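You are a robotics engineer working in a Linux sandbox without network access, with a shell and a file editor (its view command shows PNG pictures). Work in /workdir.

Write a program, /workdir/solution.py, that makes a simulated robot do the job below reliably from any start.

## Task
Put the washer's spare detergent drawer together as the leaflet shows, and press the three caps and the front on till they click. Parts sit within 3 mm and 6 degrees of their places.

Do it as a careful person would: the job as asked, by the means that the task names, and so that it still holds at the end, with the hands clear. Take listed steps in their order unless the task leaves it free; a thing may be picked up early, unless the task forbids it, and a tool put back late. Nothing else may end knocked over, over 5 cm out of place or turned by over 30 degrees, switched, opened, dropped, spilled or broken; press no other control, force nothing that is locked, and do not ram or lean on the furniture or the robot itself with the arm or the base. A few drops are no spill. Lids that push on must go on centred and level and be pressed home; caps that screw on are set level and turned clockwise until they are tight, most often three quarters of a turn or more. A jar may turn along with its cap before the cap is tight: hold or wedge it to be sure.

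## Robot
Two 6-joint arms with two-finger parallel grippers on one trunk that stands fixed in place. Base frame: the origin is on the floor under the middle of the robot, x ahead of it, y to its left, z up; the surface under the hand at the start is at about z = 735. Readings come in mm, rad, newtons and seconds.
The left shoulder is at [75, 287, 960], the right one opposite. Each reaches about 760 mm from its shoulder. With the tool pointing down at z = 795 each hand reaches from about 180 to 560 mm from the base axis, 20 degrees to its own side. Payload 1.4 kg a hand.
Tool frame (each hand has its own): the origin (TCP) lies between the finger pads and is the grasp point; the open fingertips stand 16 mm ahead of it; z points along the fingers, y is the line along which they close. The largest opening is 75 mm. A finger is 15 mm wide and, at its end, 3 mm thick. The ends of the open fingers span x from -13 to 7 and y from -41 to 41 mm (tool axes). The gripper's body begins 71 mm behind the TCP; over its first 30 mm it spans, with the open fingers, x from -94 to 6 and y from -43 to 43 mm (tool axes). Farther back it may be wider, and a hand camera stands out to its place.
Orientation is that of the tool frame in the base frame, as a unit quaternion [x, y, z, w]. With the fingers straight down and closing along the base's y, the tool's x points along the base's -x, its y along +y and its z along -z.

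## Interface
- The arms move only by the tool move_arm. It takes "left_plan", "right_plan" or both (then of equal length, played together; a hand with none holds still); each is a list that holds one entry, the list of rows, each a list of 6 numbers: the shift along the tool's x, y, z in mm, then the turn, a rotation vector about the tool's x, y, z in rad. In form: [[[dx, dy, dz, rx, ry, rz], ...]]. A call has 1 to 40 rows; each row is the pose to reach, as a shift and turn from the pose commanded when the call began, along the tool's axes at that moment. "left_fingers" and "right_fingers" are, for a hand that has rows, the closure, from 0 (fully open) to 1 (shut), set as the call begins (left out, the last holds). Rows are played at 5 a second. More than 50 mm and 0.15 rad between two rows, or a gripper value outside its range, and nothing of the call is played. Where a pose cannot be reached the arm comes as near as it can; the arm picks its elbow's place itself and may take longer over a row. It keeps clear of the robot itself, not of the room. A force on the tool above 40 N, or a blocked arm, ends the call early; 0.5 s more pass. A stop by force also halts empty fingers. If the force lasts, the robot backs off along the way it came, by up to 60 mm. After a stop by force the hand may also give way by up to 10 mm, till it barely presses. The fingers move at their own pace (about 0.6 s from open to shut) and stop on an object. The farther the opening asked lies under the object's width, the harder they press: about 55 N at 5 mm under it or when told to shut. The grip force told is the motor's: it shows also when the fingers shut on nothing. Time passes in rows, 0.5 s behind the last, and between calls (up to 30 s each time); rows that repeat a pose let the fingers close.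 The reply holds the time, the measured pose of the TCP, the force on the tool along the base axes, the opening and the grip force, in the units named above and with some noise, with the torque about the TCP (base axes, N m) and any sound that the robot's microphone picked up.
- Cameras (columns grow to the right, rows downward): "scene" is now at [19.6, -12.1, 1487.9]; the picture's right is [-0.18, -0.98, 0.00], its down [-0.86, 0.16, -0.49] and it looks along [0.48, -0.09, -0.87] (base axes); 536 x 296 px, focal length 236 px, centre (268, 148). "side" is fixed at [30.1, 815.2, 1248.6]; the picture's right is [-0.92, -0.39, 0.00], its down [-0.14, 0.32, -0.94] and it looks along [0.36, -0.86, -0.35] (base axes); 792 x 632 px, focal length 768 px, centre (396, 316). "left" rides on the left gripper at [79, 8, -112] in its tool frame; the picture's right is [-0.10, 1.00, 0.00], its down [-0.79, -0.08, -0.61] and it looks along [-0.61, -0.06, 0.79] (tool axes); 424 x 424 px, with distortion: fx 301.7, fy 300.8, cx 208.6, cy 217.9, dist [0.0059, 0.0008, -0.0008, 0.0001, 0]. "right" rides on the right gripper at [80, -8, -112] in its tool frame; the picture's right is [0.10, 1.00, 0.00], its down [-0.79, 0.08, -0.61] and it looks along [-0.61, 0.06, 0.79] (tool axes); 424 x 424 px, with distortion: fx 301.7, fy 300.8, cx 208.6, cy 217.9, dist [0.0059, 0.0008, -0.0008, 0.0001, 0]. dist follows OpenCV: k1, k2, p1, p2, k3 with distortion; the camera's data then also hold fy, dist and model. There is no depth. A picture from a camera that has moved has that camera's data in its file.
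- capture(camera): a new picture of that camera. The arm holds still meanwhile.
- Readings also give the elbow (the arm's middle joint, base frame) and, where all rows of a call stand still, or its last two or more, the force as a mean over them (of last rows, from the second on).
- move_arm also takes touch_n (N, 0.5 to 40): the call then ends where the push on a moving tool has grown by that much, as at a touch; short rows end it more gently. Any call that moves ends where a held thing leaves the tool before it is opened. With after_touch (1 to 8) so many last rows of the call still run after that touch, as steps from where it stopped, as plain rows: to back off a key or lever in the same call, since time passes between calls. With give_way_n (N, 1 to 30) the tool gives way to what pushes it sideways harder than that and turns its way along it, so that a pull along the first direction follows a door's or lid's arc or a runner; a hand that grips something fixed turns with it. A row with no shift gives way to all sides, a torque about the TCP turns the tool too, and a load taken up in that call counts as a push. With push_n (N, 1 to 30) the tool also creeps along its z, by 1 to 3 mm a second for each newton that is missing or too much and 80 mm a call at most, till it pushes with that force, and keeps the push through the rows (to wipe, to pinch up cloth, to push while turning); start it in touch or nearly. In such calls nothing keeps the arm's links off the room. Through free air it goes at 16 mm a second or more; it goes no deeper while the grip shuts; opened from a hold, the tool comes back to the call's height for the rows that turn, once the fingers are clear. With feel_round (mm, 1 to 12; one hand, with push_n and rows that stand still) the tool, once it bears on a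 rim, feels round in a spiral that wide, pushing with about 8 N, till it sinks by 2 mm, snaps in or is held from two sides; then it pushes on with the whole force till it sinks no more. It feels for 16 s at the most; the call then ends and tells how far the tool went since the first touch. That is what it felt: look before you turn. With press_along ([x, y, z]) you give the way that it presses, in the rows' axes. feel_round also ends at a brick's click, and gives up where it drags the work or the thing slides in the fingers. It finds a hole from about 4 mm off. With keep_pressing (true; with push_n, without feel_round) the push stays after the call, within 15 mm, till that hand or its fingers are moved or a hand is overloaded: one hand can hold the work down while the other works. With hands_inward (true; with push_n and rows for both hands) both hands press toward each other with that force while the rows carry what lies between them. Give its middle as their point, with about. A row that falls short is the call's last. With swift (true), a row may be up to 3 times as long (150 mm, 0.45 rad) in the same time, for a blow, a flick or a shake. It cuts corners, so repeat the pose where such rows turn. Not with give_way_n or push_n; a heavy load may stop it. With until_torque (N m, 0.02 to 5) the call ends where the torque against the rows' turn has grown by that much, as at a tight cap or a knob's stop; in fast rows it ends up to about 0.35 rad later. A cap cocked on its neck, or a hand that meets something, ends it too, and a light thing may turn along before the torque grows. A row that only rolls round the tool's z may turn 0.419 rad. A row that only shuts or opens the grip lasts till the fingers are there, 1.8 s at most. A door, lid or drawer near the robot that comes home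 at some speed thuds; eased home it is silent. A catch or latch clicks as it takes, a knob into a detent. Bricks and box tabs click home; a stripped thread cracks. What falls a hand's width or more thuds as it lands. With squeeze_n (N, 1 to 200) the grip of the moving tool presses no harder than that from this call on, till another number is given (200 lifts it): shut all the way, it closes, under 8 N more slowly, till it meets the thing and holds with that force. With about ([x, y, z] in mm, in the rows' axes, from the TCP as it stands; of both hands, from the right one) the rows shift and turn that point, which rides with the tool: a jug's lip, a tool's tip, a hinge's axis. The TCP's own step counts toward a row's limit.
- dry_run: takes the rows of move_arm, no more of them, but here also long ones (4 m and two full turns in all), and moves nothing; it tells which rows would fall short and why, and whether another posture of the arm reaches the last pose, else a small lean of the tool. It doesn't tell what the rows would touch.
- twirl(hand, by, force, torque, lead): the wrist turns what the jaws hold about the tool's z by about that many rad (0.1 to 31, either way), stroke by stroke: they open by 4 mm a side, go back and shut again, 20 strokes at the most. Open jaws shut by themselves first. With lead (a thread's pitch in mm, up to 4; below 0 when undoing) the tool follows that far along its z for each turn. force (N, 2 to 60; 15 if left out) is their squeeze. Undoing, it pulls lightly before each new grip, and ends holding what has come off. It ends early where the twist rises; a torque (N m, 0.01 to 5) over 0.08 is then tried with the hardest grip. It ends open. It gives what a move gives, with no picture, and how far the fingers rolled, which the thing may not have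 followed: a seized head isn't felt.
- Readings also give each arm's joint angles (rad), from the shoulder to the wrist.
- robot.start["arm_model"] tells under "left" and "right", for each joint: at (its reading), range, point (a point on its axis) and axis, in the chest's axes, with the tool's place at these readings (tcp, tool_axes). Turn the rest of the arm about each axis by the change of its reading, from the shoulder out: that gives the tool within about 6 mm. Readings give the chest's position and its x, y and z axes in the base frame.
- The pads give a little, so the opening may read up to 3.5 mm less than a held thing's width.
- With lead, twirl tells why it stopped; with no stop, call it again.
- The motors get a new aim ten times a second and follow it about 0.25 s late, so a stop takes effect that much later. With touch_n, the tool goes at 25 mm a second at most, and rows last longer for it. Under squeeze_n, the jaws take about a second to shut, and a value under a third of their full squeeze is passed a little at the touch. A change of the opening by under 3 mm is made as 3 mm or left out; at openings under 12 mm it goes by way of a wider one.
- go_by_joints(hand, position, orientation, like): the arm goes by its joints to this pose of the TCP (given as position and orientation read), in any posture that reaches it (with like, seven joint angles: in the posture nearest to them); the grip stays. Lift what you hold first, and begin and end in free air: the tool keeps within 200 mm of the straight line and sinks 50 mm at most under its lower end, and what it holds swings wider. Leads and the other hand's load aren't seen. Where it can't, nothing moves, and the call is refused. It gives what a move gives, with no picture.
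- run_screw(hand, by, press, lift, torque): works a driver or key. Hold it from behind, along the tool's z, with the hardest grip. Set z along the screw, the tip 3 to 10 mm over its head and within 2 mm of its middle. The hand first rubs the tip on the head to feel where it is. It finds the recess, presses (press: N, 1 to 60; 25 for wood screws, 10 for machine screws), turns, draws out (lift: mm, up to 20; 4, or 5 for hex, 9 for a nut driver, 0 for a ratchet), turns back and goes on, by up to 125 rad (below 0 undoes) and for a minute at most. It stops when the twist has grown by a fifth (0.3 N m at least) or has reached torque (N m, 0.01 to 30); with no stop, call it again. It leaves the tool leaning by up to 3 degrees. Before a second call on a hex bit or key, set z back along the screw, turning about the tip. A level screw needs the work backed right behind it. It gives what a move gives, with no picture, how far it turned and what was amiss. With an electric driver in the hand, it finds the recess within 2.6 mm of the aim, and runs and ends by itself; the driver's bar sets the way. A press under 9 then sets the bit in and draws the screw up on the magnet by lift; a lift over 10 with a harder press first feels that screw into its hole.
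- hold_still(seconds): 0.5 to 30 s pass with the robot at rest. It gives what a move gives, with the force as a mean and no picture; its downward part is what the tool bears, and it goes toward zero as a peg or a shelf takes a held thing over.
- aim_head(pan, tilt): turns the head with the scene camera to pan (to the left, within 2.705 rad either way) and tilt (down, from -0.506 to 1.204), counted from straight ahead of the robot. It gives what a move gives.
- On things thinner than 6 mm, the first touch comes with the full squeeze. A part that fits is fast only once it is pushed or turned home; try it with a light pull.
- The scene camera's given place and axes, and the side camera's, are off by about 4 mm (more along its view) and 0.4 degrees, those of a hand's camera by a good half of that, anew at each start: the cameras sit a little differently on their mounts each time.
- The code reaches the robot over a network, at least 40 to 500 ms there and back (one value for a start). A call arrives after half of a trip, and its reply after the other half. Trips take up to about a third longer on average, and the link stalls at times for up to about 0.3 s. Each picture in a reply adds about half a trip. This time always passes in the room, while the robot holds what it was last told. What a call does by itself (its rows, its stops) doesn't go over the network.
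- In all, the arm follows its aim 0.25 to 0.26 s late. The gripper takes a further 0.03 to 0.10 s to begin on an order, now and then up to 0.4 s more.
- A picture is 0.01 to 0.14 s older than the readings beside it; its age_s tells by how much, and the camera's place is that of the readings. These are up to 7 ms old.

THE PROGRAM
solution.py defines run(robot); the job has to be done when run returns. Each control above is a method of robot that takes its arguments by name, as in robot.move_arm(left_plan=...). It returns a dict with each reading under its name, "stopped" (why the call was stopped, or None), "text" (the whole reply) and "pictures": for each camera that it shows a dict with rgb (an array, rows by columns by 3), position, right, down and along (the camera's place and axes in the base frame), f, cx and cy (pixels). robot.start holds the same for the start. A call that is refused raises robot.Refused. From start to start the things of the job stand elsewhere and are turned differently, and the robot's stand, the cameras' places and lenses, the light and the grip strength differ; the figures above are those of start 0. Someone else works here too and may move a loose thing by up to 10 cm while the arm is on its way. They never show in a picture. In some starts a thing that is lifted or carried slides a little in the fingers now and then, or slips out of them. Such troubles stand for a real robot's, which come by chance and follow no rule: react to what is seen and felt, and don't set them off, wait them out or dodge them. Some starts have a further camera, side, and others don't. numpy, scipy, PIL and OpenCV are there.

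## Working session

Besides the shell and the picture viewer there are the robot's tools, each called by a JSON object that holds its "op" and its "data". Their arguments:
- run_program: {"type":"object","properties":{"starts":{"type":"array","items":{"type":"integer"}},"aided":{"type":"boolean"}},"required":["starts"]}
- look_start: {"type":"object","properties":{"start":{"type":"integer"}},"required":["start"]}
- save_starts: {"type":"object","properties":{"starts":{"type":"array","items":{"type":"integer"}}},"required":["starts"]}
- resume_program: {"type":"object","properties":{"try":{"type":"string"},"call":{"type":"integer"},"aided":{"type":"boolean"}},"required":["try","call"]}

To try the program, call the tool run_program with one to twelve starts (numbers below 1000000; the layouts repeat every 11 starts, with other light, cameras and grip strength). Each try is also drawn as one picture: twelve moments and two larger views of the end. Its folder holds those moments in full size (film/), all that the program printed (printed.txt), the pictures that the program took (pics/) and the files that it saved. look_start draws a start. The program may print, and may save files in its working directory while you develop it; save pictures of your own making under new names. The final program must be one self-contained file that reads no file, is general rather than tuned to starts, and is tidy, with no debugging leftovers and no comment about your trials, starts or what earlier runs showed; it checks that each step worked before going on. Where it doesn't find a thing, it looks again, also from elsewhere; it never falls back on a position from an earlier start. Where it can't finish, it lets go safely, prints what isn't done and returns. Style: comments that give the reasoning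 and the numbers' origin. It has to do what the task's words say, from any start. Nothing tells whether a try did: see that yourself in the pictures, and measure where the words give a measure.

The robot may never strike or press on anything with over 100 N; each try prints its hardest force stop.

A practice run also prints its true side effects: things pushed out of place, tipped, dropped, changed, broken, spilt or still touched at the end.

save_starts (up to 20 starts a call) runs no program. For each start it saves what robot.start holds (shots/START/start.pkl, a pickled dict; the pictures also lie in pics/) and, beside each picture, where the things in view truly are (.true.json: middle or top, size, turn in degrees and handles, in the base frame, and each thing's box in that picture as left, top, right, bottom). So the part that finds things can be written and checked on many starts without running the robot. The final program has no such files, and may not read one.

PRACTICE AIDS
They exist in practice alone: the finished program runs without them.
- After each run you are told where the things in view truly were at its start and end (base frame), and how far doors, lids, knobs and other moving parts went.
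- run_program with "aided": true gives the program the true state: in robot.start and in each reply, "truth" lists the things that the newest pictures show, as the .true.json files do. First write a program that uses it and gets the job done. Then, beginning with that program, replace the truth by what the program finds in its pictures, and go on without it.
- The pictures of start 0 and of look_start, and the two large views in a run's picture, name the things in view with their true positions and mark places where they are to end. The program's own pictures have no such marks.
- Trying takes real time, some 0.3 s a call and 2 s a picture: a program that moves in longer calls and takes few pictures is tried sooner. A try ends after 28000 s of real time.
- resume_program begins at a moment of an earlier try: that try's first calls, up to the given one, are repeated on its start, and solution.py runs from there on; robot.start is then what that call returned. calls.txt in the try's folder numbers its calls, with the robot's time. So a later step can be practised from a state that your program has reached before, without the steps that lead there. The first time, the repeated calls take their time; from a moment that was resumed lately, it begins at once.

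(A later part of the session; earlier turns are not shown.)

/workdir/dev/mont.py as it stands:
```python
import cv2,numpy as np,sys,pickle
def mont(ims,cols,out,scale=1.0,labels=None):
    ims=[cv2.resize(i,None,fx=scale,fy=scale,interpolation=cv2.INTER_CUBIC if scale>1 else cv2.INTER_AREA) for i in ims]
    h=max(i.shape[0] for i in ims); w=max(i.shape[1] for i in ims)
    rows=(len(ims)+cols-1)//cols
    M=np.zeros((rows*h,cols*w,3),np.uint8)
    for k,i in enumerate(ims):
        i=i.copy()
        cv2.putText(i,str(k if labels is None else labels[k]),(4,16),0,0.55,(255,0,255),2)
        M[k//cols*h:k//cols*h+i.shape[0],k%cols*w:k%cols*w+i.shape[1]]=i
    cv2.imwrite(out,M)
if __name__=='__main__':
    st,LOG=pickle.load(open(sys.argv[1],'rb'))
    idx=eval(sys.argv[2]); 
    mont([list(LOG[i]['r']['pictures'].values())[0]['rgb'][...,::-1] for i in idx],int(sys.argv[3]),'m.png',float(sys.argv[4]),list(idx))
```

{"op": "run_program", "data": {"starts": [4,6], "aided": true}}

```text
start 4: the program ran to its end; ended at 1327 s after 601 calls; force stops 1, the hardest at 62 N; side effects: none; picture: runs/009_start4/film.png
truly, at the start (base frame, mm): detergent drawer shell middle [456.0, -11.0, 762.0], turned -91.0 degrees; divider middle [415.0, -295.0, 772.0], turned -91.0 degrees; divider middle [414.0, -355.0, 772.0], turned -91.0 degrees; green insert middle [381.0, 210.0, 767.0], turned -14.0 degrees; yellow insert middle [454.0, 390.0, 763.0], turned -106.0 degrees; blue insert middle [600.0, -93.0, 767.0], turned 73.0 degrees; green siphon cap middle [486.0, -369.0, 755.0], turned 89.0 degrees; yellow siphon cap middle [505.0, -297.0, 765.0], turned -91.0 degrees; blue siphon cap middle [523.0, 283.0, 765.0], turned -91.0 degrees;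 drawer front middle [452.0, -221.0, 770.0], turned -91.0 degrees; small orange t-shirt middle [501.0, 568.0, 766.0], its own corners (two of the hem, then the upper outer ends) [[469.0, 557.0, 744.0], [495.0, 550.0, 736.0], [559.0, 482.0, 736.0], [474.0, 668.0, 737.0]], the middle of its top edge [545.0, 585.0, 737.0], 21% lying open; small folded t-shirt middle [308.0, 827.0, 766.0], turned -89.0 degrees; small folded t-shirt middle [307.0, 830.0, 745.0], turned -91.0 degrees
truly, at the end (base frame, mm): detergent drawer shell middle [289.0, 0.0, 753.0], turned -90.0 degrees; divider middle [258.0, 55.0, 767.0], turned -90.0 degrees; divider middle [258.0, -30.0, 767.0], turned -90.0 degrees; green insert middle [318.0, 82.0, 762.0], turned -90.0 degrees; yellow insert middle [319.0, 6.0, 762.0], turned 90.0 degrees; blue insert middle [321.0, -68.0, 780.0], turned 91.0 degrees; green siphon cap middle [318.0, 82.0, 778.0], turned -80.0 degrees; yellow siphon cap middle [319.0, 6.0, 778.0], turned 107.0 degrees; blue siphon cap middle [335.0, -80.0, 804.0], turned 100.0 degrees; drawer front middle [290.0, -152.0, 752.0], turned -89.0 degrees; small folded t-shirt middle [308.0, 827.0, 766.0], turned -89.0 degrees; small folded t-shirt middle [307.0, 830.0, 745.0], turned -91.0 degrees
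None stops so far: 1, the hardest at 62 N
577 1282    settle [0.94 0.48 0.7 ] [ 0.09  0.22 -0.08  0.18 -0.08  0.1 ]
578 1286       TEXT None stops so far: 1, the hardest at 62 N
578 1286    settle [-0.04  0.51  0.07] [-0.02 -0.01  0.04  0.01 -0.08 -0.02]
579 1286       follow front 0.62 jump 0.0 0.0
579 1286       follow shell 0.57 jump 0.8 0.1
579 1286    offset [-0.99  0.48  3.3   0.07  0.15  0.06]
580 1290       TEXT None stops so far: 1, the hardest at 62 N
580 1290    settle [-0.21  0.49 -0.5 ] [-0.04 -0.   -0.12  0.21 -0.08  0.02]
581 1290       follow front 0.64 jump 0.0 0.0
581 1290       follow shell 0.56 jump 0.6 0.0
581 1290    offset [-0.5   0.07  2.54  0.03  0.14  0.03]
582 1293       TEXT None stops so far: 1, the hardest at 62 N
582 1293    settle [-0.48  0.11  0.39] [-0.    0.21 -0.19  0.08 -0.09 -0.02]
583 1293       follow front 0.64 jump 0.0 0.0
583 1293       follow shell 0.62 jump 0.3 0.0
583 1293    offset [-0.29 -0.47  3.43  0.04  0.14 -0.02]
584 1296       TEXT None stops so far: 1, the hardest at 62 N
584 1296    went [-1.11 -1.1   0.94  0.13  0.33 -0.03]
585 1296       follow front 0.63 jump 0.3 0.6
585 1296       follow shell 0.57 jump 1.1 0.1
585 1296    stuck [-0.48 -1.08  1.04  0.67  0.27  0.03]
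Trouble: the front won't go in
586 1298       TEXT None stops so far: 1, the hardest at 62 N
587 1298       TEXT None stops so far: 1, the hardest at 62 N
588 1300       TEXT None stops so far: 1, the hardest at 62 N
589 1303       TEXT None stops so far: 1, the hardest at 62 N
590 1308       TEXT None stops so far: 1, the hardest at 62 N
592 1309       follow shell 0.69 jump 0.8 0.1
592 1309       hunt front 0.74 True
592 1309       follow front 0.78 jump 2.4 8.8
592 1309       follow blue cap 0.43 jump 0.3 0.2
592 1309 PART front
593 1315       TEXT None stops so far: 1, the hardest at 62 N
594 1315       hunt front 0.62 True
594 1315       follow front 0.65 jump 2.2 3.6
Trouble: the front can't be gripped
595 1317       TEXT None stops so far: 1, the hardest at 62 N
596 1318       TEXT None stops so far: 1, the hardest at 62 N
597 1323       TEXT None stops so far: 1, the hardest at 62 N
599 1324       follow shell 0.68 jump 0.5 0.0
599 1324       follow front 0.67 jump 3.3 0.2
599 1324       follow blue cap 0.47 jump 0.3 0.1
599 1324 PART front
Trouble: the front can't be gripped
600 1326       TEXT None stops so far: 1, the hardest at 62 N
601 1327       TEXT None stops so far: 1, the hardest at 62 N
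601 1327 END cpu 94 real 1178

start 6: the program ran to its end; ended at 883 s after 394 calls; force stops 0; side effects: none; picture: runs/009_start6/film.png
truly, at the start (base frame, mm): detergent drawer shell middle [548.0, 6.0, 762.0], turned 79.0 degrees; divider middle [445.0, -269.0, 772.0], turned -88.0 degrees; divider middle [446.0, -329.0, 772.0], turned -88.0 degrees; green insert middle [627.0, 241.0, 765.0], turned -9.0 degrees; yellow insert middle [542.0, 359.0, 767.0], turned -56.0 degrees; blue insert middle [260.0, 265.0, 758.0], turned 69.0 degrees; green siphon cap middle [536.0, -326.0, 765.0], turned -88.0 degrees; yellow siphon cap middle [518.0, -235.0, 755.0], turned 24.0 degrees; blue siphon cap middle [512.0, 234.0, 755.0], turned -71.0 degrees; drawer front middle [478.0, -193.0, 770.0], turned -88.0 degrees; small orange t-shirt middle [501.0, 568.0, 766.0], its own corners (two of the hem, then the upper outer ends) [[469.0, 557.0, 744.0], [495.0, 550.0, 736.0], [559.0, 482.0, 736.0], [474.0, 668.0, 737.0]], the middle of its top edge [545.0, 585.0, 737.0], 21% lying open; small folded t-shirt middle [308.0, 827.0, 766.0], turned -89.0 degrees; small folded t-shirt middle [307.0, 830.0, 745.0], turned -91.0 degrees
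truly, at the end (base frame, mm): detergent drawer shell middle [250.0, -17.0, 753.0], turned 76.0 degrees; divider middle [266.0, -78.0, 767.0], turned -104.0 degrees; divider middle [289.0, 25.0, 748.0], turned -15.0 degrees; green insert middle [194.0, -89.0, 796.0], turned -90.0 degrees; yellow insert middle [218.0, -17.0, 777.0], turned -104.0 degrees; blue insert middle [237.0, 58.0, 782.0], turned -104.0 degrees; green siphon cap middle [268.0, -107.0, 750.0], turned -162.0 degrees; yellow siphon cap middle [519.0, -237.0, 755.0], turned -47.0 degrees; blue siphon cap middle [245.0, 78.0, 774.0], turned 83.0 degrees; drawer front middle [227.0, 355.0, 761.0], turned -25.0 degrees; small folded t-shirt middle [308.0, 827.0, 766.0], turned -89.0 degrees; small folded t-shirt middle [307.0, 830.0, 745.0], turned -91.0 degrees
mp 0.6 0.1
334  767 PART front
336  772       hunt front 0.75 True
336  772       follow front 0.79 jump 3.5 7.1
336  772   hop front left 61.4 52.7 lean 7 last False [293. 483. 748.]
338  776       follow front 0.75 jump 1.5 0.7
338  776   hop front left 60.8 52.7 lean 7 last False [293. 483. 748.]
340  779       follow front 0.73 jump 1.0 0.5
342  783    approach [-1.9 -0.3 -0.8  0.  -0.2  0. ]
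343  785    gripped 53.4 52.7
345  788       follow front 0.65 jump 1.0 0.6
347  791       follow front 0.64 jump 0.1 0.1
349  796    lower 0 -0.4
350  798    lower 4 0.5
351  800    lower 8 2.1
352  802    lower 12 5.4
353  803    set down [-7.9  0.   0.9 -0.1  0.3 -0.2]
356  808       follow front 0.73 jump 8.1 1.2
356  808   hop front left 42.5 52.7 lean 45 last False [290. 485. 807.]
358  812       follow front 0.55 jump 0.9 1.4
358  812   hop front left 41.7 52.7 lean 45 last False [290. 485. 807.]
360  815       follow front 0.48 jump 0.2 0.5
361  817    approach [ 0.  -0.1 -0.4  0.  -0.  -0.5]
362  819    gripped 52.9 52.7
364  822       follow front 0.37 jump 1.2 1.6
366  827       follow front 0.57 jump 0.2 0.2
368  832    lower 0 2.5
369  834    lower 4 5.9
370  835    set down [ 0.7  0.7 -2.3  0.6 -0.4 -0.1]
373  840       follow front 0.67 jump 1.7 0.9
373  840   hop front left 22.0 26.6 lean 45 last False [284. 460. 735.]
375  846       follow front 0.56 jump 8.5 1.1
375  846   hop front left 21.4 26.6 lean 45 last False [284. 460. 735.]
377  849       follow front 0.65 jump 1.5 0.3
378  852    approach [ 0.1  0.5 -0.2  0.2  0.1  0.4]
379  854    gripped 26.7 26.6
380  856       TEXT stopped in row 9 (left hand): the held thing left the tool; the commanded pose is now the measured one stopped in row 9 (left hand): the held thing left the tool; the commanded pose is now the measured one
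Trouble: the left arm was stopped
389  870       follow shell 0.16 jump 0.8 0.0
389  870       follow green insert 0.33 jump 0.5 0.2
389  870       follow yellow insert 0.31 jump 0.8 0.0
389  870       hunt front 0.51 True
389  870       follow front 0.52 jump 0.6 0.5
389  870       follow green cap 0.64 jump 0.1 0.1
389  870       follow yellow cap 0.69 jump 0.1 0.1
389  870       follow blue cap 0.40 jump 0.1 0.1
389  870       follow second divider 0.38 jump 0.6 0.1
389  870 PART front
391  875       hunt front 0.4 False
391  875       hunt front 0.47 True
391  875       follow front 0.54 jump 15.0 1.8
Trouble: the front can't be gripped
394  883 END cpu 92 real 738
```

```bash
cd /workdir; grep -v "stops so far" runs/009_start4/printed.txt | grep -v "settle\|follow" | cut -c1-170 | head -230
```

```text
  8   15       hunt board 0.54 True
  8   15       hunt shell 0.6 True
  8   15       hunt green insert 0.74 True
  8   15       hunt yellow insert 0.77 True
  8   15       hunt blue insert 0.81 True
  8   15       hunt front 0.59 True
  8   15       hunt green cap 0.66 True
  8   15       hunt yellow cap 0.72 True
  8   15       hunt blue cap 0.58 True
 13   36   hop shell left 2.2 3 lean 15 last True [290.   0. 735.]
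 16   52   hop shell left 1.0 3 lean 15 last True [290.   0. 735.]
 20   59    approach [ 5.  -1.6  3.1  0.4  0.3 -0.2]
 21   61    gripped 2.8 3
 27   72    lower 0 2.1
 28   74    lower 4 6.1
 29   75    set down [-4.2 -0.9 -0.1 -0.5  0.7  0.3]
 35   88 PART first divider
 37   93   hop first divider right 0.9 2.7 lean 0 last True [258.  58. 738.]
 39   96   hop first divider right 0.4 2.7 lean 0 last True [258.  58. 738.]
 43  103    approach [ 0.6 -0.3  0.3  0.   0.2  0.1]
 44  105    gripped 2.5 2.7
 51  119    offset [-0.15 -0.2   3.46 -0.08  0.08  0.01]
 52  122    went [-1.23  0.53 -2.18  0.02  0.23  0.01]
 53  122    stuck [-1.18  0.47 -1.45 -0.23  0.2   0.03]
 59  138    offset [ 0.06 -2.07  4.16 -0.02 -0.13 -0.28]
 65  154    offset [ 0.59 -0.82  5.01 -0.17 -0.39 -0.24]
 68  161    offset [-0.07  1.54  2.28  0.99  0.06 -0.06]
 70  165    offset [ 0.2  -0.52  3.81 -0.65 -0.12  0.24]
 71  167    went [ 0.1  -0.48 -8.7  -0.74 -0.24  0.24]
 72  170    lower 0 2.3
 73  171    lowered [-1.18  1.29  2.3  -0.01  0.1   0.06]
 76  175    rests [-2.29 -0.45  0.6   0.58  1.76  2.  ]
 79  183 PART second divider
 81  188   hop second divider right 1.0 2.7 lean 0 last True [258. -27. 738.]
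 83  191   hop second divider right 0.4 2.7 lean 0 last True [258. -27. 738.]
 87  198    approach [ 1.3 -0.1 -0.1 -0.1  0.2 -0. ]
 88  200    gripped 2.5 2.7
 95  214    offset [-1.4  -1.23  3.43 -0.46  0.05 -0.16]
 97  218    offset [ 0.1   0.22  3.73 -0.1  -0.05 -0.14]
 98  220    went [-0.33  0.57 -8.65 -0.09 -0.04 -0.14]
 99  223    lower 0 0.8
100  224    lowered [-1.09  1.07  1.46  0.11  0.18  0.02]
103  228    rests [-1.4  -0.36  0.23  0.39  1.79  2.14]
106  235 PART green insert
108  242       hunt green insert 0.66 True
108  242   hop green insert left 10.2 56 lean 14 last True [318.  84. 739.]
110  245   hop green insert left 9.1 56 lean 15 last True [318.  84. 739.]
114  252    approach [ 1.4  1.8  0.7 -0.2  0.3  0. ]
115  254    gripped 55.4 56
124  274    offset [-0.41 -0.79  3.08 -0.21 -0.18 -0.15]
128  284    offset [ 0.39 -0.38  3.58 -0.33 -0.03  0.24]
129  287    went [ 0.62  0.91 -1.98 -0.14  0.03  0.21]
130  287    stuck [ 1.22  0.48 -1.06 -0.29 -0.97  0.36]
134  297    offset [ 2.29 -2.46  2.45  0.08 -0.36  0.3 ]
140  313    offset [-1.28 -0.14  2.78  0.13 -0.01 -0.16]
142  317    offset [-0.53  0.13  3.54 -0.31  0.03  0.06]
144  320    offset [-0.18 -0.38  3.97  0.05  0.06  0.09]
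145  323    went [-0.48  0.36 -5.83  0.1   0.02 -0.03]
146  325    lower 0 17.3
147  326    lowered [-0.43 -0.67 21.98 -0.04  0.13  0.09]
150  331    rests [ 1.15  0.52 22.29 -0.07 -0.7  -0.11]
153  340 PART yellow insert
155  346       hunt yellow insert 0.73 True
155  346   hop yellow insert left 9.4 56 lean 8 last True [319.   9. 738.]
157  349   hop yellow insert left 8.2 56 lean 8 last True [319.   9. 738.]
161  356    approach [-0.   0.9  0.  -0.1  0.  -0. ]
162  358    gripped 55.4 56
171  382    offset [-0.57 -0.84  3.48  0.23  0.27 -0.06]
173  386    offset [ 0.25 -0.66  3.5   0.01 -0.05  0.05]
176  393    offset [ 0.28 -0.94  2.66 -0.09  0.13 -0.05]
182  409    offset [ 0.94 -0.51  3.76 -0.02 -0.17  0.04]
183  412    went [ 2.85  0.73 -0.71  0.32 -0.54 -0.03]
184  412    stuck [ 3.1   0.6  -0.97  0.28 -0.68  0.02]
186  416    offset [ 0.4   0.45  3.43  0.01  0.13 -0.09]
187  418    went [-0.97 -0.9  -6.53 -0.13  0.27 -0.03]
188  421    lower 0 18.0
189  422    lowered [-0.65 -0.7  22.33  0.15 -0.07  0.07]
192  426    rests [-0.51  0.23 22.62 -0.11 -0.41  0.03]
195  435 PART blue insert
197  442       hunt blue insert 0.74 True
197  442   hop blue insert right 22.1 2.8 lean 30 last False [ 280. -460.  735.]
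199  446   hop blue insert right 20.9 2.8 lean 30 last False [ 280. -460.  735.]
203  454    approach [ 2.2 -0.2  0.5  0.   0.3 -0.3]
204  456    gripped 2.5 2.8
210  468    lower 0 -0.3
211  470    lower 4 3.2
212  473    lower 8 6.7
213  474    set down [ 1.5  2.8 -2.7  0.8 -0.4 -0.1]
216  478   hop blue insert right 5.2 56 lean 0 last True [319. -67. 738.]
218  484   hop blue insert right 4.1 56 lean 0 last True [319. -67. 738.]
222  491    approach [ 1.2 -0.   0.8 -0.2  0.2  0.2]
223  493    gripped 55.4 56
231  510    offset [-0.63 -1.74  3.22 -0.17 -0.07 -0.17]
235  521    offset [-0.6  -0.68  3.1  -0.03 -0.09  0.02]
238  528    offset [-0.46 -0.27  3.04 -0.06  0.07 -0.02]
239  530    went [-1.63  0.26 -1.7   0.09  0.38 -0.03]
240  530    stuck [-1.81  0.74 -0.97  0.11  1.22 -0.01]
244  540    offset [-0.48  0.67  2.37  0.12  0.08 -0.19]
246  544    offset [-0.35 -0.64  2.81 -0.18  0.36  0.08]
248  548    offset [-0.29  0.11  3.45  0.14 -0.16 -0.25]
249  550    went [-0.22  0.58 -6.    0.34 -0.13 -0.25]
250  553    lower 0 17.0
251  554    lowered [-0.27 -0.27 21.81 -0.18  0.15 -0.08]
254  558    rests [0. 0. 0. 0. 0. 0.]
257  567 PART blue cap
259  574       hunt blue cap 0.66 True
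259  574   hop blue cap left 1.6 23.6 lean 1 last True [319. -67. 744.]
261  578   hop blue cap left 0.5 23.6 lean 1 last True [319. -67. 744.]
265  585    approach [ 0.8 -0.2  1.6  0.   0.3  0. ]
266  587    gripped 22.7 23.6
276  614    offset [-0.34 -2.36  5.96  0.22  0.17 -0.11]
Trouble: the blue cap or its seat is not to be seen
289  647       hunt blue cap 0.4 False
289  647       hunt blue cap 0.3 False
289  647       hunt blue cap 0.25 True
289  647 PART yellow cap
291  655       hunt yellow cap 0.63 True
291  655   hop yellow cap right 1.5 23.6 lean 2 last True [319.   9. 767.]
293  658   hop yellow cap right 0.5 23.6 lean 2 last True [319.   9. 767.]
297  665    approach [ 0.7  0.  -0.5 -0.1 -0.  -0.2]
298  667    gripped 22.7 23.6
305  685    offset [0.84 0.08 2.51 0.07 0.29 0.09]
307  689    offset [ 0.13  0.17  3.11  0.07 -0.2   0.01]
308  691    went [ 0.11  0.68 -7.73  0.05 -0.23 -0.05]
309  694    lower 0 12.5
310  695    lowered [ 0.19  0.05 13.77 -0.04 -0.16 -0.05]
313  699    rests [ 0.95 -0.07 15.3   0.05  0.45  0.18]
318  711    touch [-1.  -0.6  0.8 -0.   0.   0. ]
319  714    pressed 12 [-1.  -0.6  0.8 -0.   0.   0. ] clock: 714.3
left_position: [81.7, 560.3, 994.4]
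left_orientation: [-0.673, 0.736, 0.046, 0.048]
left_wrist_force: [-1.1, 1.1, 0.0]
left_moment: [-0.02, 0.05, 0.01]
left_width: 38.6
left_gripper_force: 0.0
left_joint angles: [-1.487, 0.003, 0.0, 1.749, 1.255, 1.574, -0.005]
left_elbow: [62.0, 321.0, 1224.0]
right_position: [321.4, 5.9, 842.0]
right_orientation: [-0.642, 0.767, 0.004, 0.002]
right_wrist_force: [-0.4, -0.4, 3.0]
right_moment: [0.03, -0.02, 0.0]
right_width: 0.0
right_gripper_force: 41.8
right_joint angles: [0.911, 0.738, 0.0, 1.365, 1.031, 1.564, -0.483]
right_elbow: [181.0, -143.9, 1155.0]
right joints allow a turn about the tool's z of: [2.618, -1.571]
chest position: [0.1, -0.2, 960.0]
chest axes: [[1.0, 0.0, 0.0], [0.0, 1.0, 0.0], [0.0, 0.0, 1.0]]
head pan, tilt: [0.002, 0.949]
321  720    touch [-0.  -0.1  1.1  0.2  0.2 -0. ]
322  723    pressed 20 [ 1.6  0.7  4.5  0.   0.5 -0.1] clock: 722.9
left_position: [81.7, 560.3, 994.4]
left_orientation: [-0.673, 0.736, 0.046, 0.048]
left_wrist_force: [1.3, 0.8, 0.1]
left_moment: [-0.01, 0.03, -0.02]
left_width: 38.6
left_gripper_force: 0.0
left_joint angles: [-1.487, 0.003, 0.0, 1.749, 1.255, 1.574, -0.005]
left_elbow: [62.0, 321.0, 1224.0]
right_position: [319.8, 3.4, 838.1]
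right_orientation: [-0.643, 0.766, 0.001, 0.0]
right_wrist_force: [-1.1, -1.1, 0.6]
right_moment: [0.03, -0.01, -0.03]
right_width: 0.0
right_gripper_force: 41.9
right_joint angles: [0.913, 0.738, 0.0, 1.382, 1.021, 1.569, -0.483]
right_elbow: [180.8, -144.0, 1155.1]
right joints allow a turn about the tool's z of: [2.618, -1.571]
chest position: [0.1, -0.2, 960.0]
chest axes: [[1.0, 0.0, 0.0], [0.0, 1.0, 0.0], [0.0, 0.0, 1.0]]
head pan, tilt: [0.002, 0.949]
324  728    touch [ 0.3  0.2  2.5  0.  -0.1  0. ]
325  732    pressed 28 [ 6.9  3.1 18.1 -1.1  1.7  0.2] clock: 731.5
left_position: [81.7, 560.3, 994.4]
left_orientation: [-0.673, 0.736, 0.046, 0.048]
left_wrist_force: [0.6, 0.8, 0.4]
left_moment: [0.01, 0.02, 0.0]
left_width: 38.6
left_gripper_force: 0.0
left_joint angles: [-1.487, 0.003, 0.0, 1.749, 1.255, 1.574, -0.005]
left_elbow: [62.0, 321.0, 1224.0]
right_position: [316.8, -1.1, 824.4]
right_orientation: [-0.641, 0.767, 0.001, -0.014]
right_wrist_force: [-1.0, 0.1, -2.2]
right_moment: [0.03, -0.04, -0.03]
right_width: 0.0
right_gripper_force: 42.1
right_joint angles: [0.909, 0.761, 0.0, 1.403, 1.004, 1.562, -0.483]
right_elbow: [183.9, -141.1, 1151.2]
right joints allow a turn about the tool's z of: [2.618, -1.571]
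chest position: [0.1, -0.2, 960.0]
chest axes: [[1.0, 0.0, 0.0], [0.0, 1.0, 0.0], [0.0, 0.0, 1.0]]
head pan, tilt: [0.002, 0.949]
327  737    touch [ 0.2 -0.2  3.2  0.   0.1  0. ]
328  740       TEXT None heard: snap
328  740    pressed 36 [ 5.2  3.5 16.  -1.3  1.1  0.2] clock: 740.1
left_position: [81.7, 560.3, 994.4]
left_orientation: [-0.673, 0.736, 0.046, 0.048]
left_wrist_force: [1.1, 0.9, 0.2]
left_moment: [-0.01, 0.03, 0.02]
left_width: 38.6
left_gripper_force: 0.1
left_joint angles: [-1.487, 0.003, 0.0, 1.749, 1.255, 1.574, -0.005]
left_elbow: [62.0, 321.0, 1224.0]
right_position: [316.6, 0.9, 826.7]
right_orientation: [-0.641, 0.767, 0.006, -0.01]
right_wrist_force: [-0.5, 0.3, -1.9]
right_moment: [0.04, 0.0, 0.0]
right_width: 0.0
right_gripper_force: 41.5
right_joint angles: [0.909, 0.756, 0.0, 1.401, 1.004, 1.555, -0.483]
right_elbow: [183.0, -140.9, 1152.0]
right joints allow a turn about the tool's z of: [2.618, -1.571]
chest position: [0.1, -0.2, 960.0]
chest axes: [[1.0, 0.0, 0.0], [0.0, 1.0, 0.0], [0.0, 0.0, 1.0]]
head pan, tilt: [0.002, 0.949]
heard: snap
330  742    rests [ 1.46 -0.89 -5.19  0.68  1.39  0.77]
333  751 PART green cap
335  759       hunt green cap 0.67 True
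335  759   hop green cap right 47.7 41.8 lean 5 last False [ 260. -359.  744.]
337  764   hop green cap right 45.8 41.8 lean 4 last False [ 260. -359.  744.]
341  772    approach [ 3.6  2.   3.2 -0.   0.8 -0.2]
342  774    gripped 41.7 41.8
348  784    lower 0 3.5
349  785    lower 4 5.7
350  786    set down [ -1.9 -18.   -5.8  -0.4   1.   -3.4]
355  793       hunt green cap 0.72 True
355  793   hop green cap right 25.2 23.6 lean 36 last False [340. 300. 735.]
357  800   hop green cap right 24.4 23.6 lean 36 last False [340. 300. 735.]
```

View /workdir/runs/009_start4/film.png

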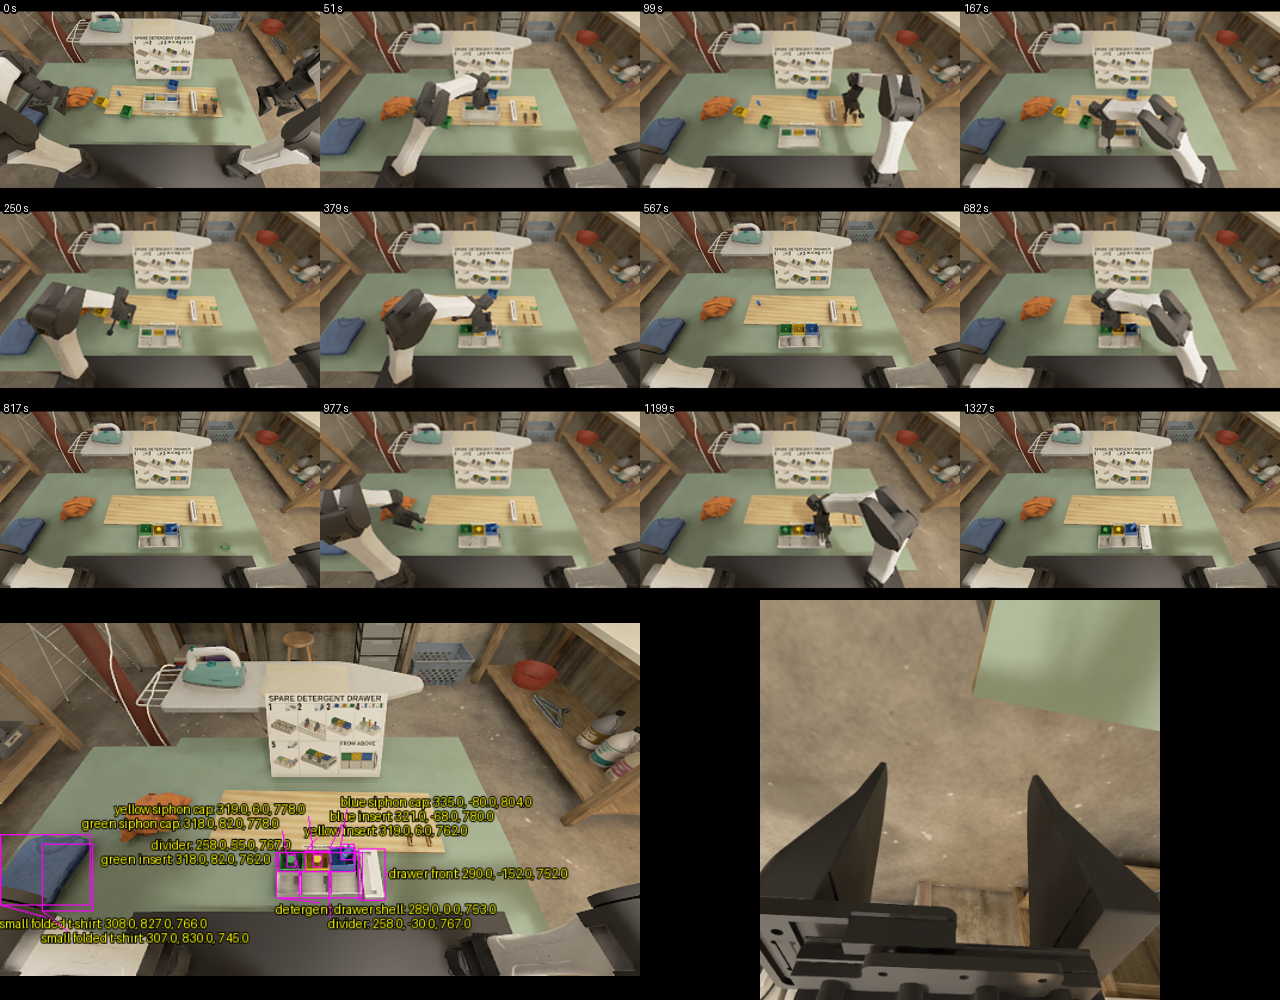

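```bash
cd /workdir; F='stops so far|^left|^right|^chest|^head|^heard'; grep -Ev "$F" runs/009_start4/printed.txt | grep -v "settle\|follow" | awk '$1>=357 || /Trouble/' | cut -c1-130 | head -120; echo; grep -Ev "$F" runs/009_start4/printed.txt | awk '$1>=266 && $1<=288' | cut -c1-150; grep "stopped" runs/009_start4/printed.txt | cut -c1-400
```

```text
Trouble: the blue cap or its seat is not to be seen
357  800   hop green cap right 24.4 23.6 lean 36 last False [340. 300. 735.]
361  805    approach [  6.2 -19.8 -26.    2.5   0.6   1.5]
362  806    gripped 29.7 23.6
Trouble: the green cap isn't between the fingers
369  817       hunt green cap 0.81 True
369  817 PART green cap
371  824       hunt green cap 0.7 True
371  824   hop green cap right 24.0 23.6 lean 33 last False [340. 300. 735.]
373  829   hop green cap right 23.6 23.6 lean 35 last False [340. 300. 735.]
377  837    approach [ 1.7 -4.3  1.2  0.9  0.1  0.6]
378  839    gripped 23.0 23.6
384  854    lower 0 5.1
385  856    set down [-2.4  9.9  2.7  1.2  0.5  0.4]
388  860   hop green cap left 1.8 23.6 lean 0 last True [319.  82. 766.]
Trouble: the green cap is not where it was
396  880 PART green cap
398  886       hunt green cap 0.49 True
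398  886   hop green cap left 42.9 23.6 lean 4 last False [350. 362. 744.]
400  892   hop green cap left 41.8 23.6 lean 4 last False [350. 362. 744.]
404  900    approach [ 1.9 -1.6  0.3  0.4  0.1 -0.4]
405  902    gripped 22.7 23.6
411  917    lower 0 1.7
412  919    lower 4 5.3
413  920    set down [ 1.   3.8  0.9  0.2 -0.3  0.8]
418  928       hunt green cap 0.6 True
418  928   hop green cap left 23.2 23.6 lean 40 last False [340. 380. 735.]
420  937   hop green cap left 20.8 23.6 lean 38 last False [340. 380. 735.]
424  945    approach [-0.   0.8 -1.1 -0.1 -0.1 -0.2]
425  947    gripped 22.7 23.6
431  959    lower 0 0.9
432  961    lower 4 4.3
433  962    set down [ 2.5  1.  -0.8  0.5 -1.   0. ]
436  967   hop green cap left 1.8 23.6 lean 0 last True [319.  82. 766.]
438  975   hop green cap left 0.8 23.6 lean 0 last True [319.  82. 766.]
442  982    approach [ 1.7  2.   1.9 -0.5  0.4  0.1]
443  984    gripped 22.7 23.6
453 1010    offset [-0.05  0.56  0.48 -0.53  0.02  0.12]
459 1027    offset [-0.39 -0.18  2.73 -0.06  0.56 -0.15]
460 1030    went [-0.51 -0.27 -8.29  0.02  0.47 -0.15]
461 1032    lower 0 10.4
462 1033    lowered [-0.04  0.93 11.49  0.18  0.23 -0.04]
465 1038    rests [-0.7  -0.97 14.99 -1.16  0.16 -0.23]
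469 1046    touch [-0.6 -0.3  0.  -0.2 -0.   0.2]
470 1050    pressed 12 [-0.4 -0.4 -0.  -0.2  0.   0.2] clock: 1049.5
472 1055    touch [ 0.7 -0.5 -0.1  0.  -0.3 -0.1]
473 1058    pressed 20 [ 1.  -1.   1.5  0.2 -0.  -0. ] clock: 1058.0
475 1063    touch [ 0.7 -0.8  2.  -0.1  0.  -0.2]
Trouble: the left arm was stopped
483 1078 PART front
485 1084       hunt front 0.62 True
485 1084   hop front right 6.0 26.6 lean 2 last True [ 289. -119.  736.]
487 1088   hop front right 4.8 26.6 lean 1 last True [ 289. -119.  736.]
491 1095    approach [ 1.1  4.1 -1.1 -0.4  0.3 -0.4]
492 1097    gripped 26.6 26.6
502 1119    offset [-3.44  0.72  2.97  0.14  0.76 -0.07]
508 1135    offset [-2.74 -0.85  3.86  0.16  0.67  0.24]
511 1142    offset [-0.68  0.72  3.32  0.11  0.34 -0.09]
514 1149    offset [ 0.43 -1.1   2.8   0.01  0.13 -0.19]
515 1152    went [-0.14 -2.08  0.21 -0.09  0.19 -0.2 ]
516 1152    stuck [-0.04 -1.3   1.06  0.95  0.28 -0.18]
518 1156    offset [-0.49  0.26  3.04  0.04 -0.12  0.22]
519 1158    went [-0.66 -0.38  0.68  0.14  0.02  0.22]
520 1158    stuck [-1.    0.19  1.41  0.93  0.15  0.24]
523 1165    offset [-0.42  1.79  2.43  0.17  0.07  0.16]
525 1169    offset [-0.45  0.23  2.84  0.17  0.07  0.1 ]
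526 1172    went [-1.19  0.23  0.68  0.36  0.19  0.1 ]
527 1172    stuck [-1.13  0.33  1.14  0.85  0.24  0.14]
529 1175    offset [ 0.19  0.94  3.11  0.27  0.07 -0.04]
531 1179    offset [-0.66  1.03  2.64  0.09 -0.02  0.06]
537 1196    offset [ 1.15  1.44  3.91  0.18  0.05 -0.3 ]
539 1199    offset [-0.36  0.87  2.53  0.11 -0.01 -0.07]
540 1202    went [-0.75  0.92  0.55  0.25  0.09 -0.01]
541 1202    stuck [-0.58  1.17  1.12  0.88  0.14  0.04]
543 1206    offset [ 0.09  0.71  2.65  0.15 -0.1  -0.04]
546 1212    offset [-0.64  0.54  3.15  0.02  0.12  0.47]
549 1220    offset [-0.14  0.38  3.18  0.01  0.11 -0.01]
550 1222    went [-0.37 -1.03  0.04 -0.07  0.19  0.09]
551 1222    stuck [-0.58  0.45  0.96  0.79  0.28  0.12]
555 1232    offset [-0.33  0.27  3.11 -0.    0.06 -0.09]
556 1235    went [-1.15  1.39  1.02  0.23  0.21 -0.2 ]
557 1235    stuck [-1.09  1.11  1.22  0.69  0.17 -0.09]
561 1245    offset [ 0.25  1.09  2.72  0.09  0.08 -0.07]
565 1255    offset [ 0.51  0.04  3.42 -0.06 -0.03 -0.13]
568 1262    offset [-0.26 -0.63  2.41 -0.09 -0.09 -0.34]
570 1266    offset [-0.4   0.56  2.53  0.07  0.13  0.17]
571 1269    went [-0.39  0.52  0.17  0.16  0.18  0.06]
572 1269    stuck [-0.71  1.11  0.87  0.65  0.22  0.15]
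574 1272    offset [ 0.5   0.3   2.97  0.12  0.04 -0.15]
579 1286    offset [-0.99  0.48  3.3   0.07  0.15  0.06]
581 1290    offset [-0.5   0.07  2.54  0.03  0.14  0.03]
583 1293    offset [-0.29 -0.47  3.43  0.04  0.14 -0.02]
584 1296    went [-1.11 -1.1   0.94  0.13  0.33 -0.03]
585 1296    stuck [-0.48 -1.08  1.04  0.67  0.27  0.03]
Trouble: the front won't go in
592 1309       hunt front 0.74 True
592 1309 PART front
594 1315       hunt front 0.62 True
Trouble: the front can't be gripped
599 1324 PART front
Trouble: the front can't be gripped
601 1327 END cpu 94 real 1178

266  587    gripped 22.7 23.6
268  589       follow blue cap 0.70 jump 3.0 2.6
270  597       follow blue cap 0.49 jump 0.6 0.6
270  597       follow shell 0.62 jump 2.0 0.8
270  597       follow blue insert 0.40 jump 17.4 2.7
271  600    settle [-1.41  0.32  2.07] [ 0.02  0.41 -0.26 -0.14  0.21  0.04]
272  604    settle [-2.65  0.17  1.6 ] [ 0.2   0.06  0.25 -0.6   0.1   0.32]
273  607    settle [-2.36  1.94  1.2 ] [ 0.02 -0.23  0.65 -1.18  0.21 -0.09]
274  610    settle [-0.64 -0.05  1.78] [ 0.02  0.18  0.08 -0.25  0.1   0.03]
275  614    settle [-1.27  0.61  1.83] [ 0.08  0.47 -0.44 -0.02  0.04 -0.09]
276  614       follow blue cap 0.49 jump 0.2 0.2
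276  614       follow shell 0.73 jump 1.6 0.3
276  614       follow blue insert 0.42 jump 1.3 0.4
276  614    offset [-0.34 -2.36  5.96  0.22  0.17 -0.11]
277  618    settle [-0.31 -0.73  2.71] [-0.01  0.08  0.49 -0.49  0.17  0.23]
278  621    settle [-2.38  1.49  1.67] [ 0.1   0.5  -0.53 -0.19  0.11 -0.05]
279  625    settle [-3.8   0.6   0.06] [ 0.21  0.14 -0.25 -0.3   0.28  0.12]
280  628    settle [-0.33  0.8  -0.47] [-0.07 -0.43  0.66 -0.66  0.11  0.01]
281  631    settle [ 1.91 -0.15 -0.7 ] [-0.19 -0.13  0.1   0.21 -0.01  0.01]
282  631       follow blue cap 0.47 jump 0.3 0.4
282  631       follow shell 0.72 jump 0.9 0.0
282  631       follow blue insert 0.11 jump 2.9 0.4
476 1066       TEXT stopped in row 9 (left hand): the force on the tool passed its limit at 62 N (the readings are from after the stop); the commanded pose is now the measured one heard: snap | stops so far: 1, the hardest at 62 N | stopped in row 9 (left hand): the force on the tool passed its limit at 62 N (the readings are from after the stop); the commanded pose is now the measured one
Trouble: the left arm was stopped
```

```bash
cd /workdir; cat > dev/mv.py <<'E'
import sys,glob,cv2,os
sys.path.insert(0,'/workdir/dev')
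from mont import mont
d=sys.argv[1] if '/' in sys.argv[1] else glob.glob('/workdir/runs/%03d_start%s'%tuple(map(int,sys.argv[1].split(':'))))[0]
have={int(os.path.basename(f)[1:-4]):f for f in glob.glob(d+'/v*.jpg')}
idx=[]
for a in sys.argv[2].split(','):
    if '-' in a: lo,hi=map(int,a.split('-')); idx+=[i for i in sorted(have) if lo<=i<=hi]
    else: idx.append(min(have,key=lambda i:abs(i-int(a))))
cols=int(sys.argv[3]) if len(sys.argv)>3 else 3; sc=float(sys.argv[4]) if len(sys.argv)>4 else 0.6
mont([cv2.imread(have[i]) for i in idx],cols,'/workdir/m.png',sc,idx)
E
python3 dev/mv.py 9:4 51,76,144,150,187,192,254,276,307 3 0.6
```

```text
(no output)
```

View /workdir/m.png

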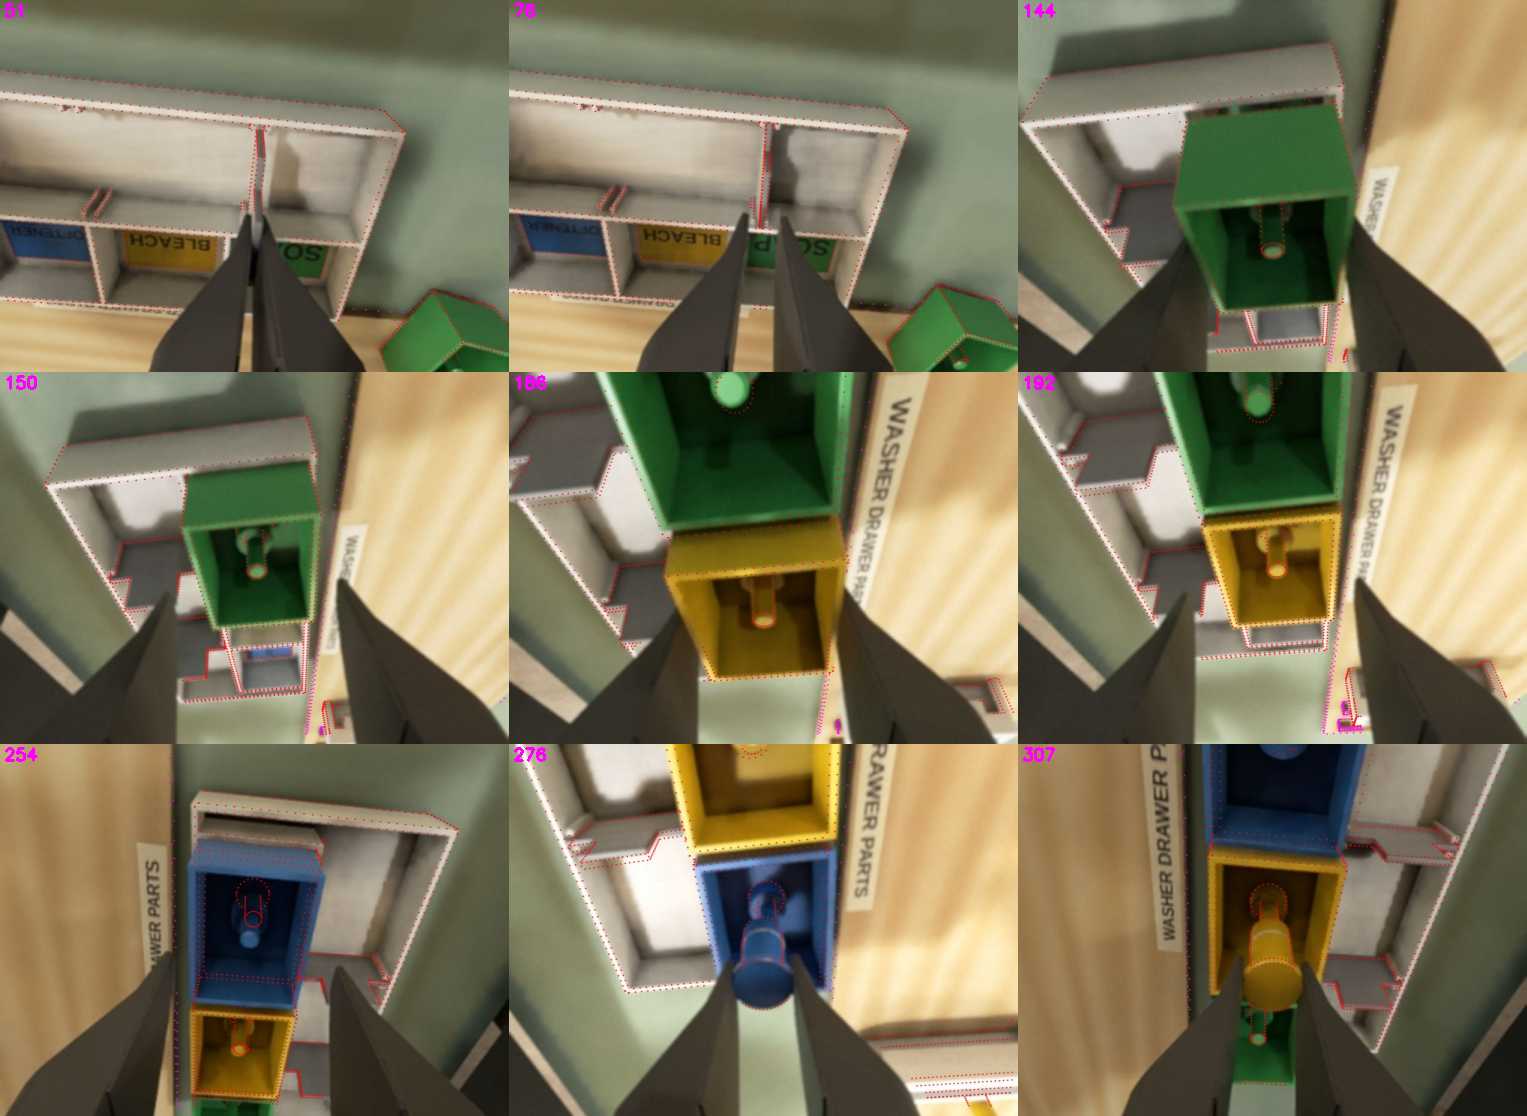

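```bash
cd /workdir; F='stops so far|^left|^right|^chest|^head|^heard'; grep -Ev "$F" runs/009_start6/printed.txt | grep -v "settle\|follow\|hunt.*True\| hop\|approach\|gripped\|offset" | cut -c1-130 | head -90; python3 dev/mv.py 9:6 347,356,360,364,366,373,375,377 4 0.45; cp m.png m0.png; python3 dev/mv.py 9:4 485,489,494,496,518,520 3 0.6
```

```text
Trouble: the shell has slipped
Trouble: the shell is not to be seen
Trouble: the shell is not to be seen
 47  107 PART first divider
 76  172    went [-0.65 -0.45 -8.93 -0.31  0.44 -0.04]
 77  174    lower 0 1.1
 78  176    lowered [-1.26 -0.38  1.14  0.16  0.19  0.05]
 81  180    rests [-0.98  0.43  1.41 -0.69 -0.41 -0.66]
 84  187 PART second divider
 99  218       TEXT stopped in row 6 (right hand): the held thing left the tool; the commanded pose is now the measured one stoppe
Trouble: the right arm was stopped
108  234       hunt second divider 0.4 False
108  234 PART second divider
Trouble: the second divider is not to be seen
112  239 PART second divider
Trouble: the second divider is not to be seen
116  243 PART blue insert
142  304    went [ 0.09  0.41 -5.86  0.24  0.34  0.07]
143  307    lower 0 14.4
144  308    lowered [ 0.42  0.64 19.59  0.4   0.3  -0.28]
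147  312    rests [0. 0. 0. 0. 0. 0.]
150  321 PART yellow insert
Trouble: the yellow insert or its seat is not to be seen
175  379       hunt yellow insert 0.4 False
175  379 PART green insert
191  416    lower 0 0.7
192  418    lower 4 4.4
193  419    set down [ 1.5  0.8 -1.   0.1 -0.4 -0. ]
Trouble: the green insert or its seat is not to be seen
214  463 PART green insert
216  470       hunt green insert 0.4 False
216  470       hunt green insert 0.3 False
218  477       hunt green insert 0.4 False
218  477       hunt green insert 0.3 False
221  494       hunt green insert 0.4 False
221  494       hunt green insert 0.3 False
Trouble: the green insert is not to be seen
226  507 PART green insert
228  513       hunt green insert 0.4 False
228  513       hunt green insert 0.3 False
230  520       hunt green insert 0.4 False
230  520       hunt green insert 0.3 False
233  537       hunt green insert 0.4 False
233  537       hunt green insert 0.3 False
Trouble: the green insert is not to be seen
238  549 PART green cap
251  579       hunt green insert 0.4 False
251  579       hunt green insert 0.3 False
Trouble: the green cap or its seat is not to be seen
258  594 PART blue cap
273  634    lower 0 1.4
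274  636    lower 4 5.3
275  637    set down [ 1.3 -0.3 -0.  -0.  -0.8 -0.2]
Trouble: the blue cap or its seat is not to be seen
298  689       hunt blue cap 0.4 False
298  689       hunt blue cap 0.3 False
298  689 PART green cap
305  706 PART green cap
309  712 PART green cap
313  718 PART front
Trouble: the front or its seat is not to be seen
334  767 PART front
349  796    lower 0 -0.4
350  798    lower 4 0.5
351  800    lower 8 2.1
352  802    lower 12 5.4
353  803    set down [-7.9  0.   0.9 -0.1  0.3 -0.2]
368  832    lower 0 2.5
369  834    lower 4 5.9
370  835    set down [ 0.7  0.7 -2.3  0.6 -0.4 -0.1]
380  856       TEXT stopped in row 9 (left hand): the held thing left the tool; the commanded pose is now the measured one stopped
Trouble: the left arm was stopped
389  870 PART front
391  875       hunt front 0.4 False
394  883 END cpu 92 real 738
```

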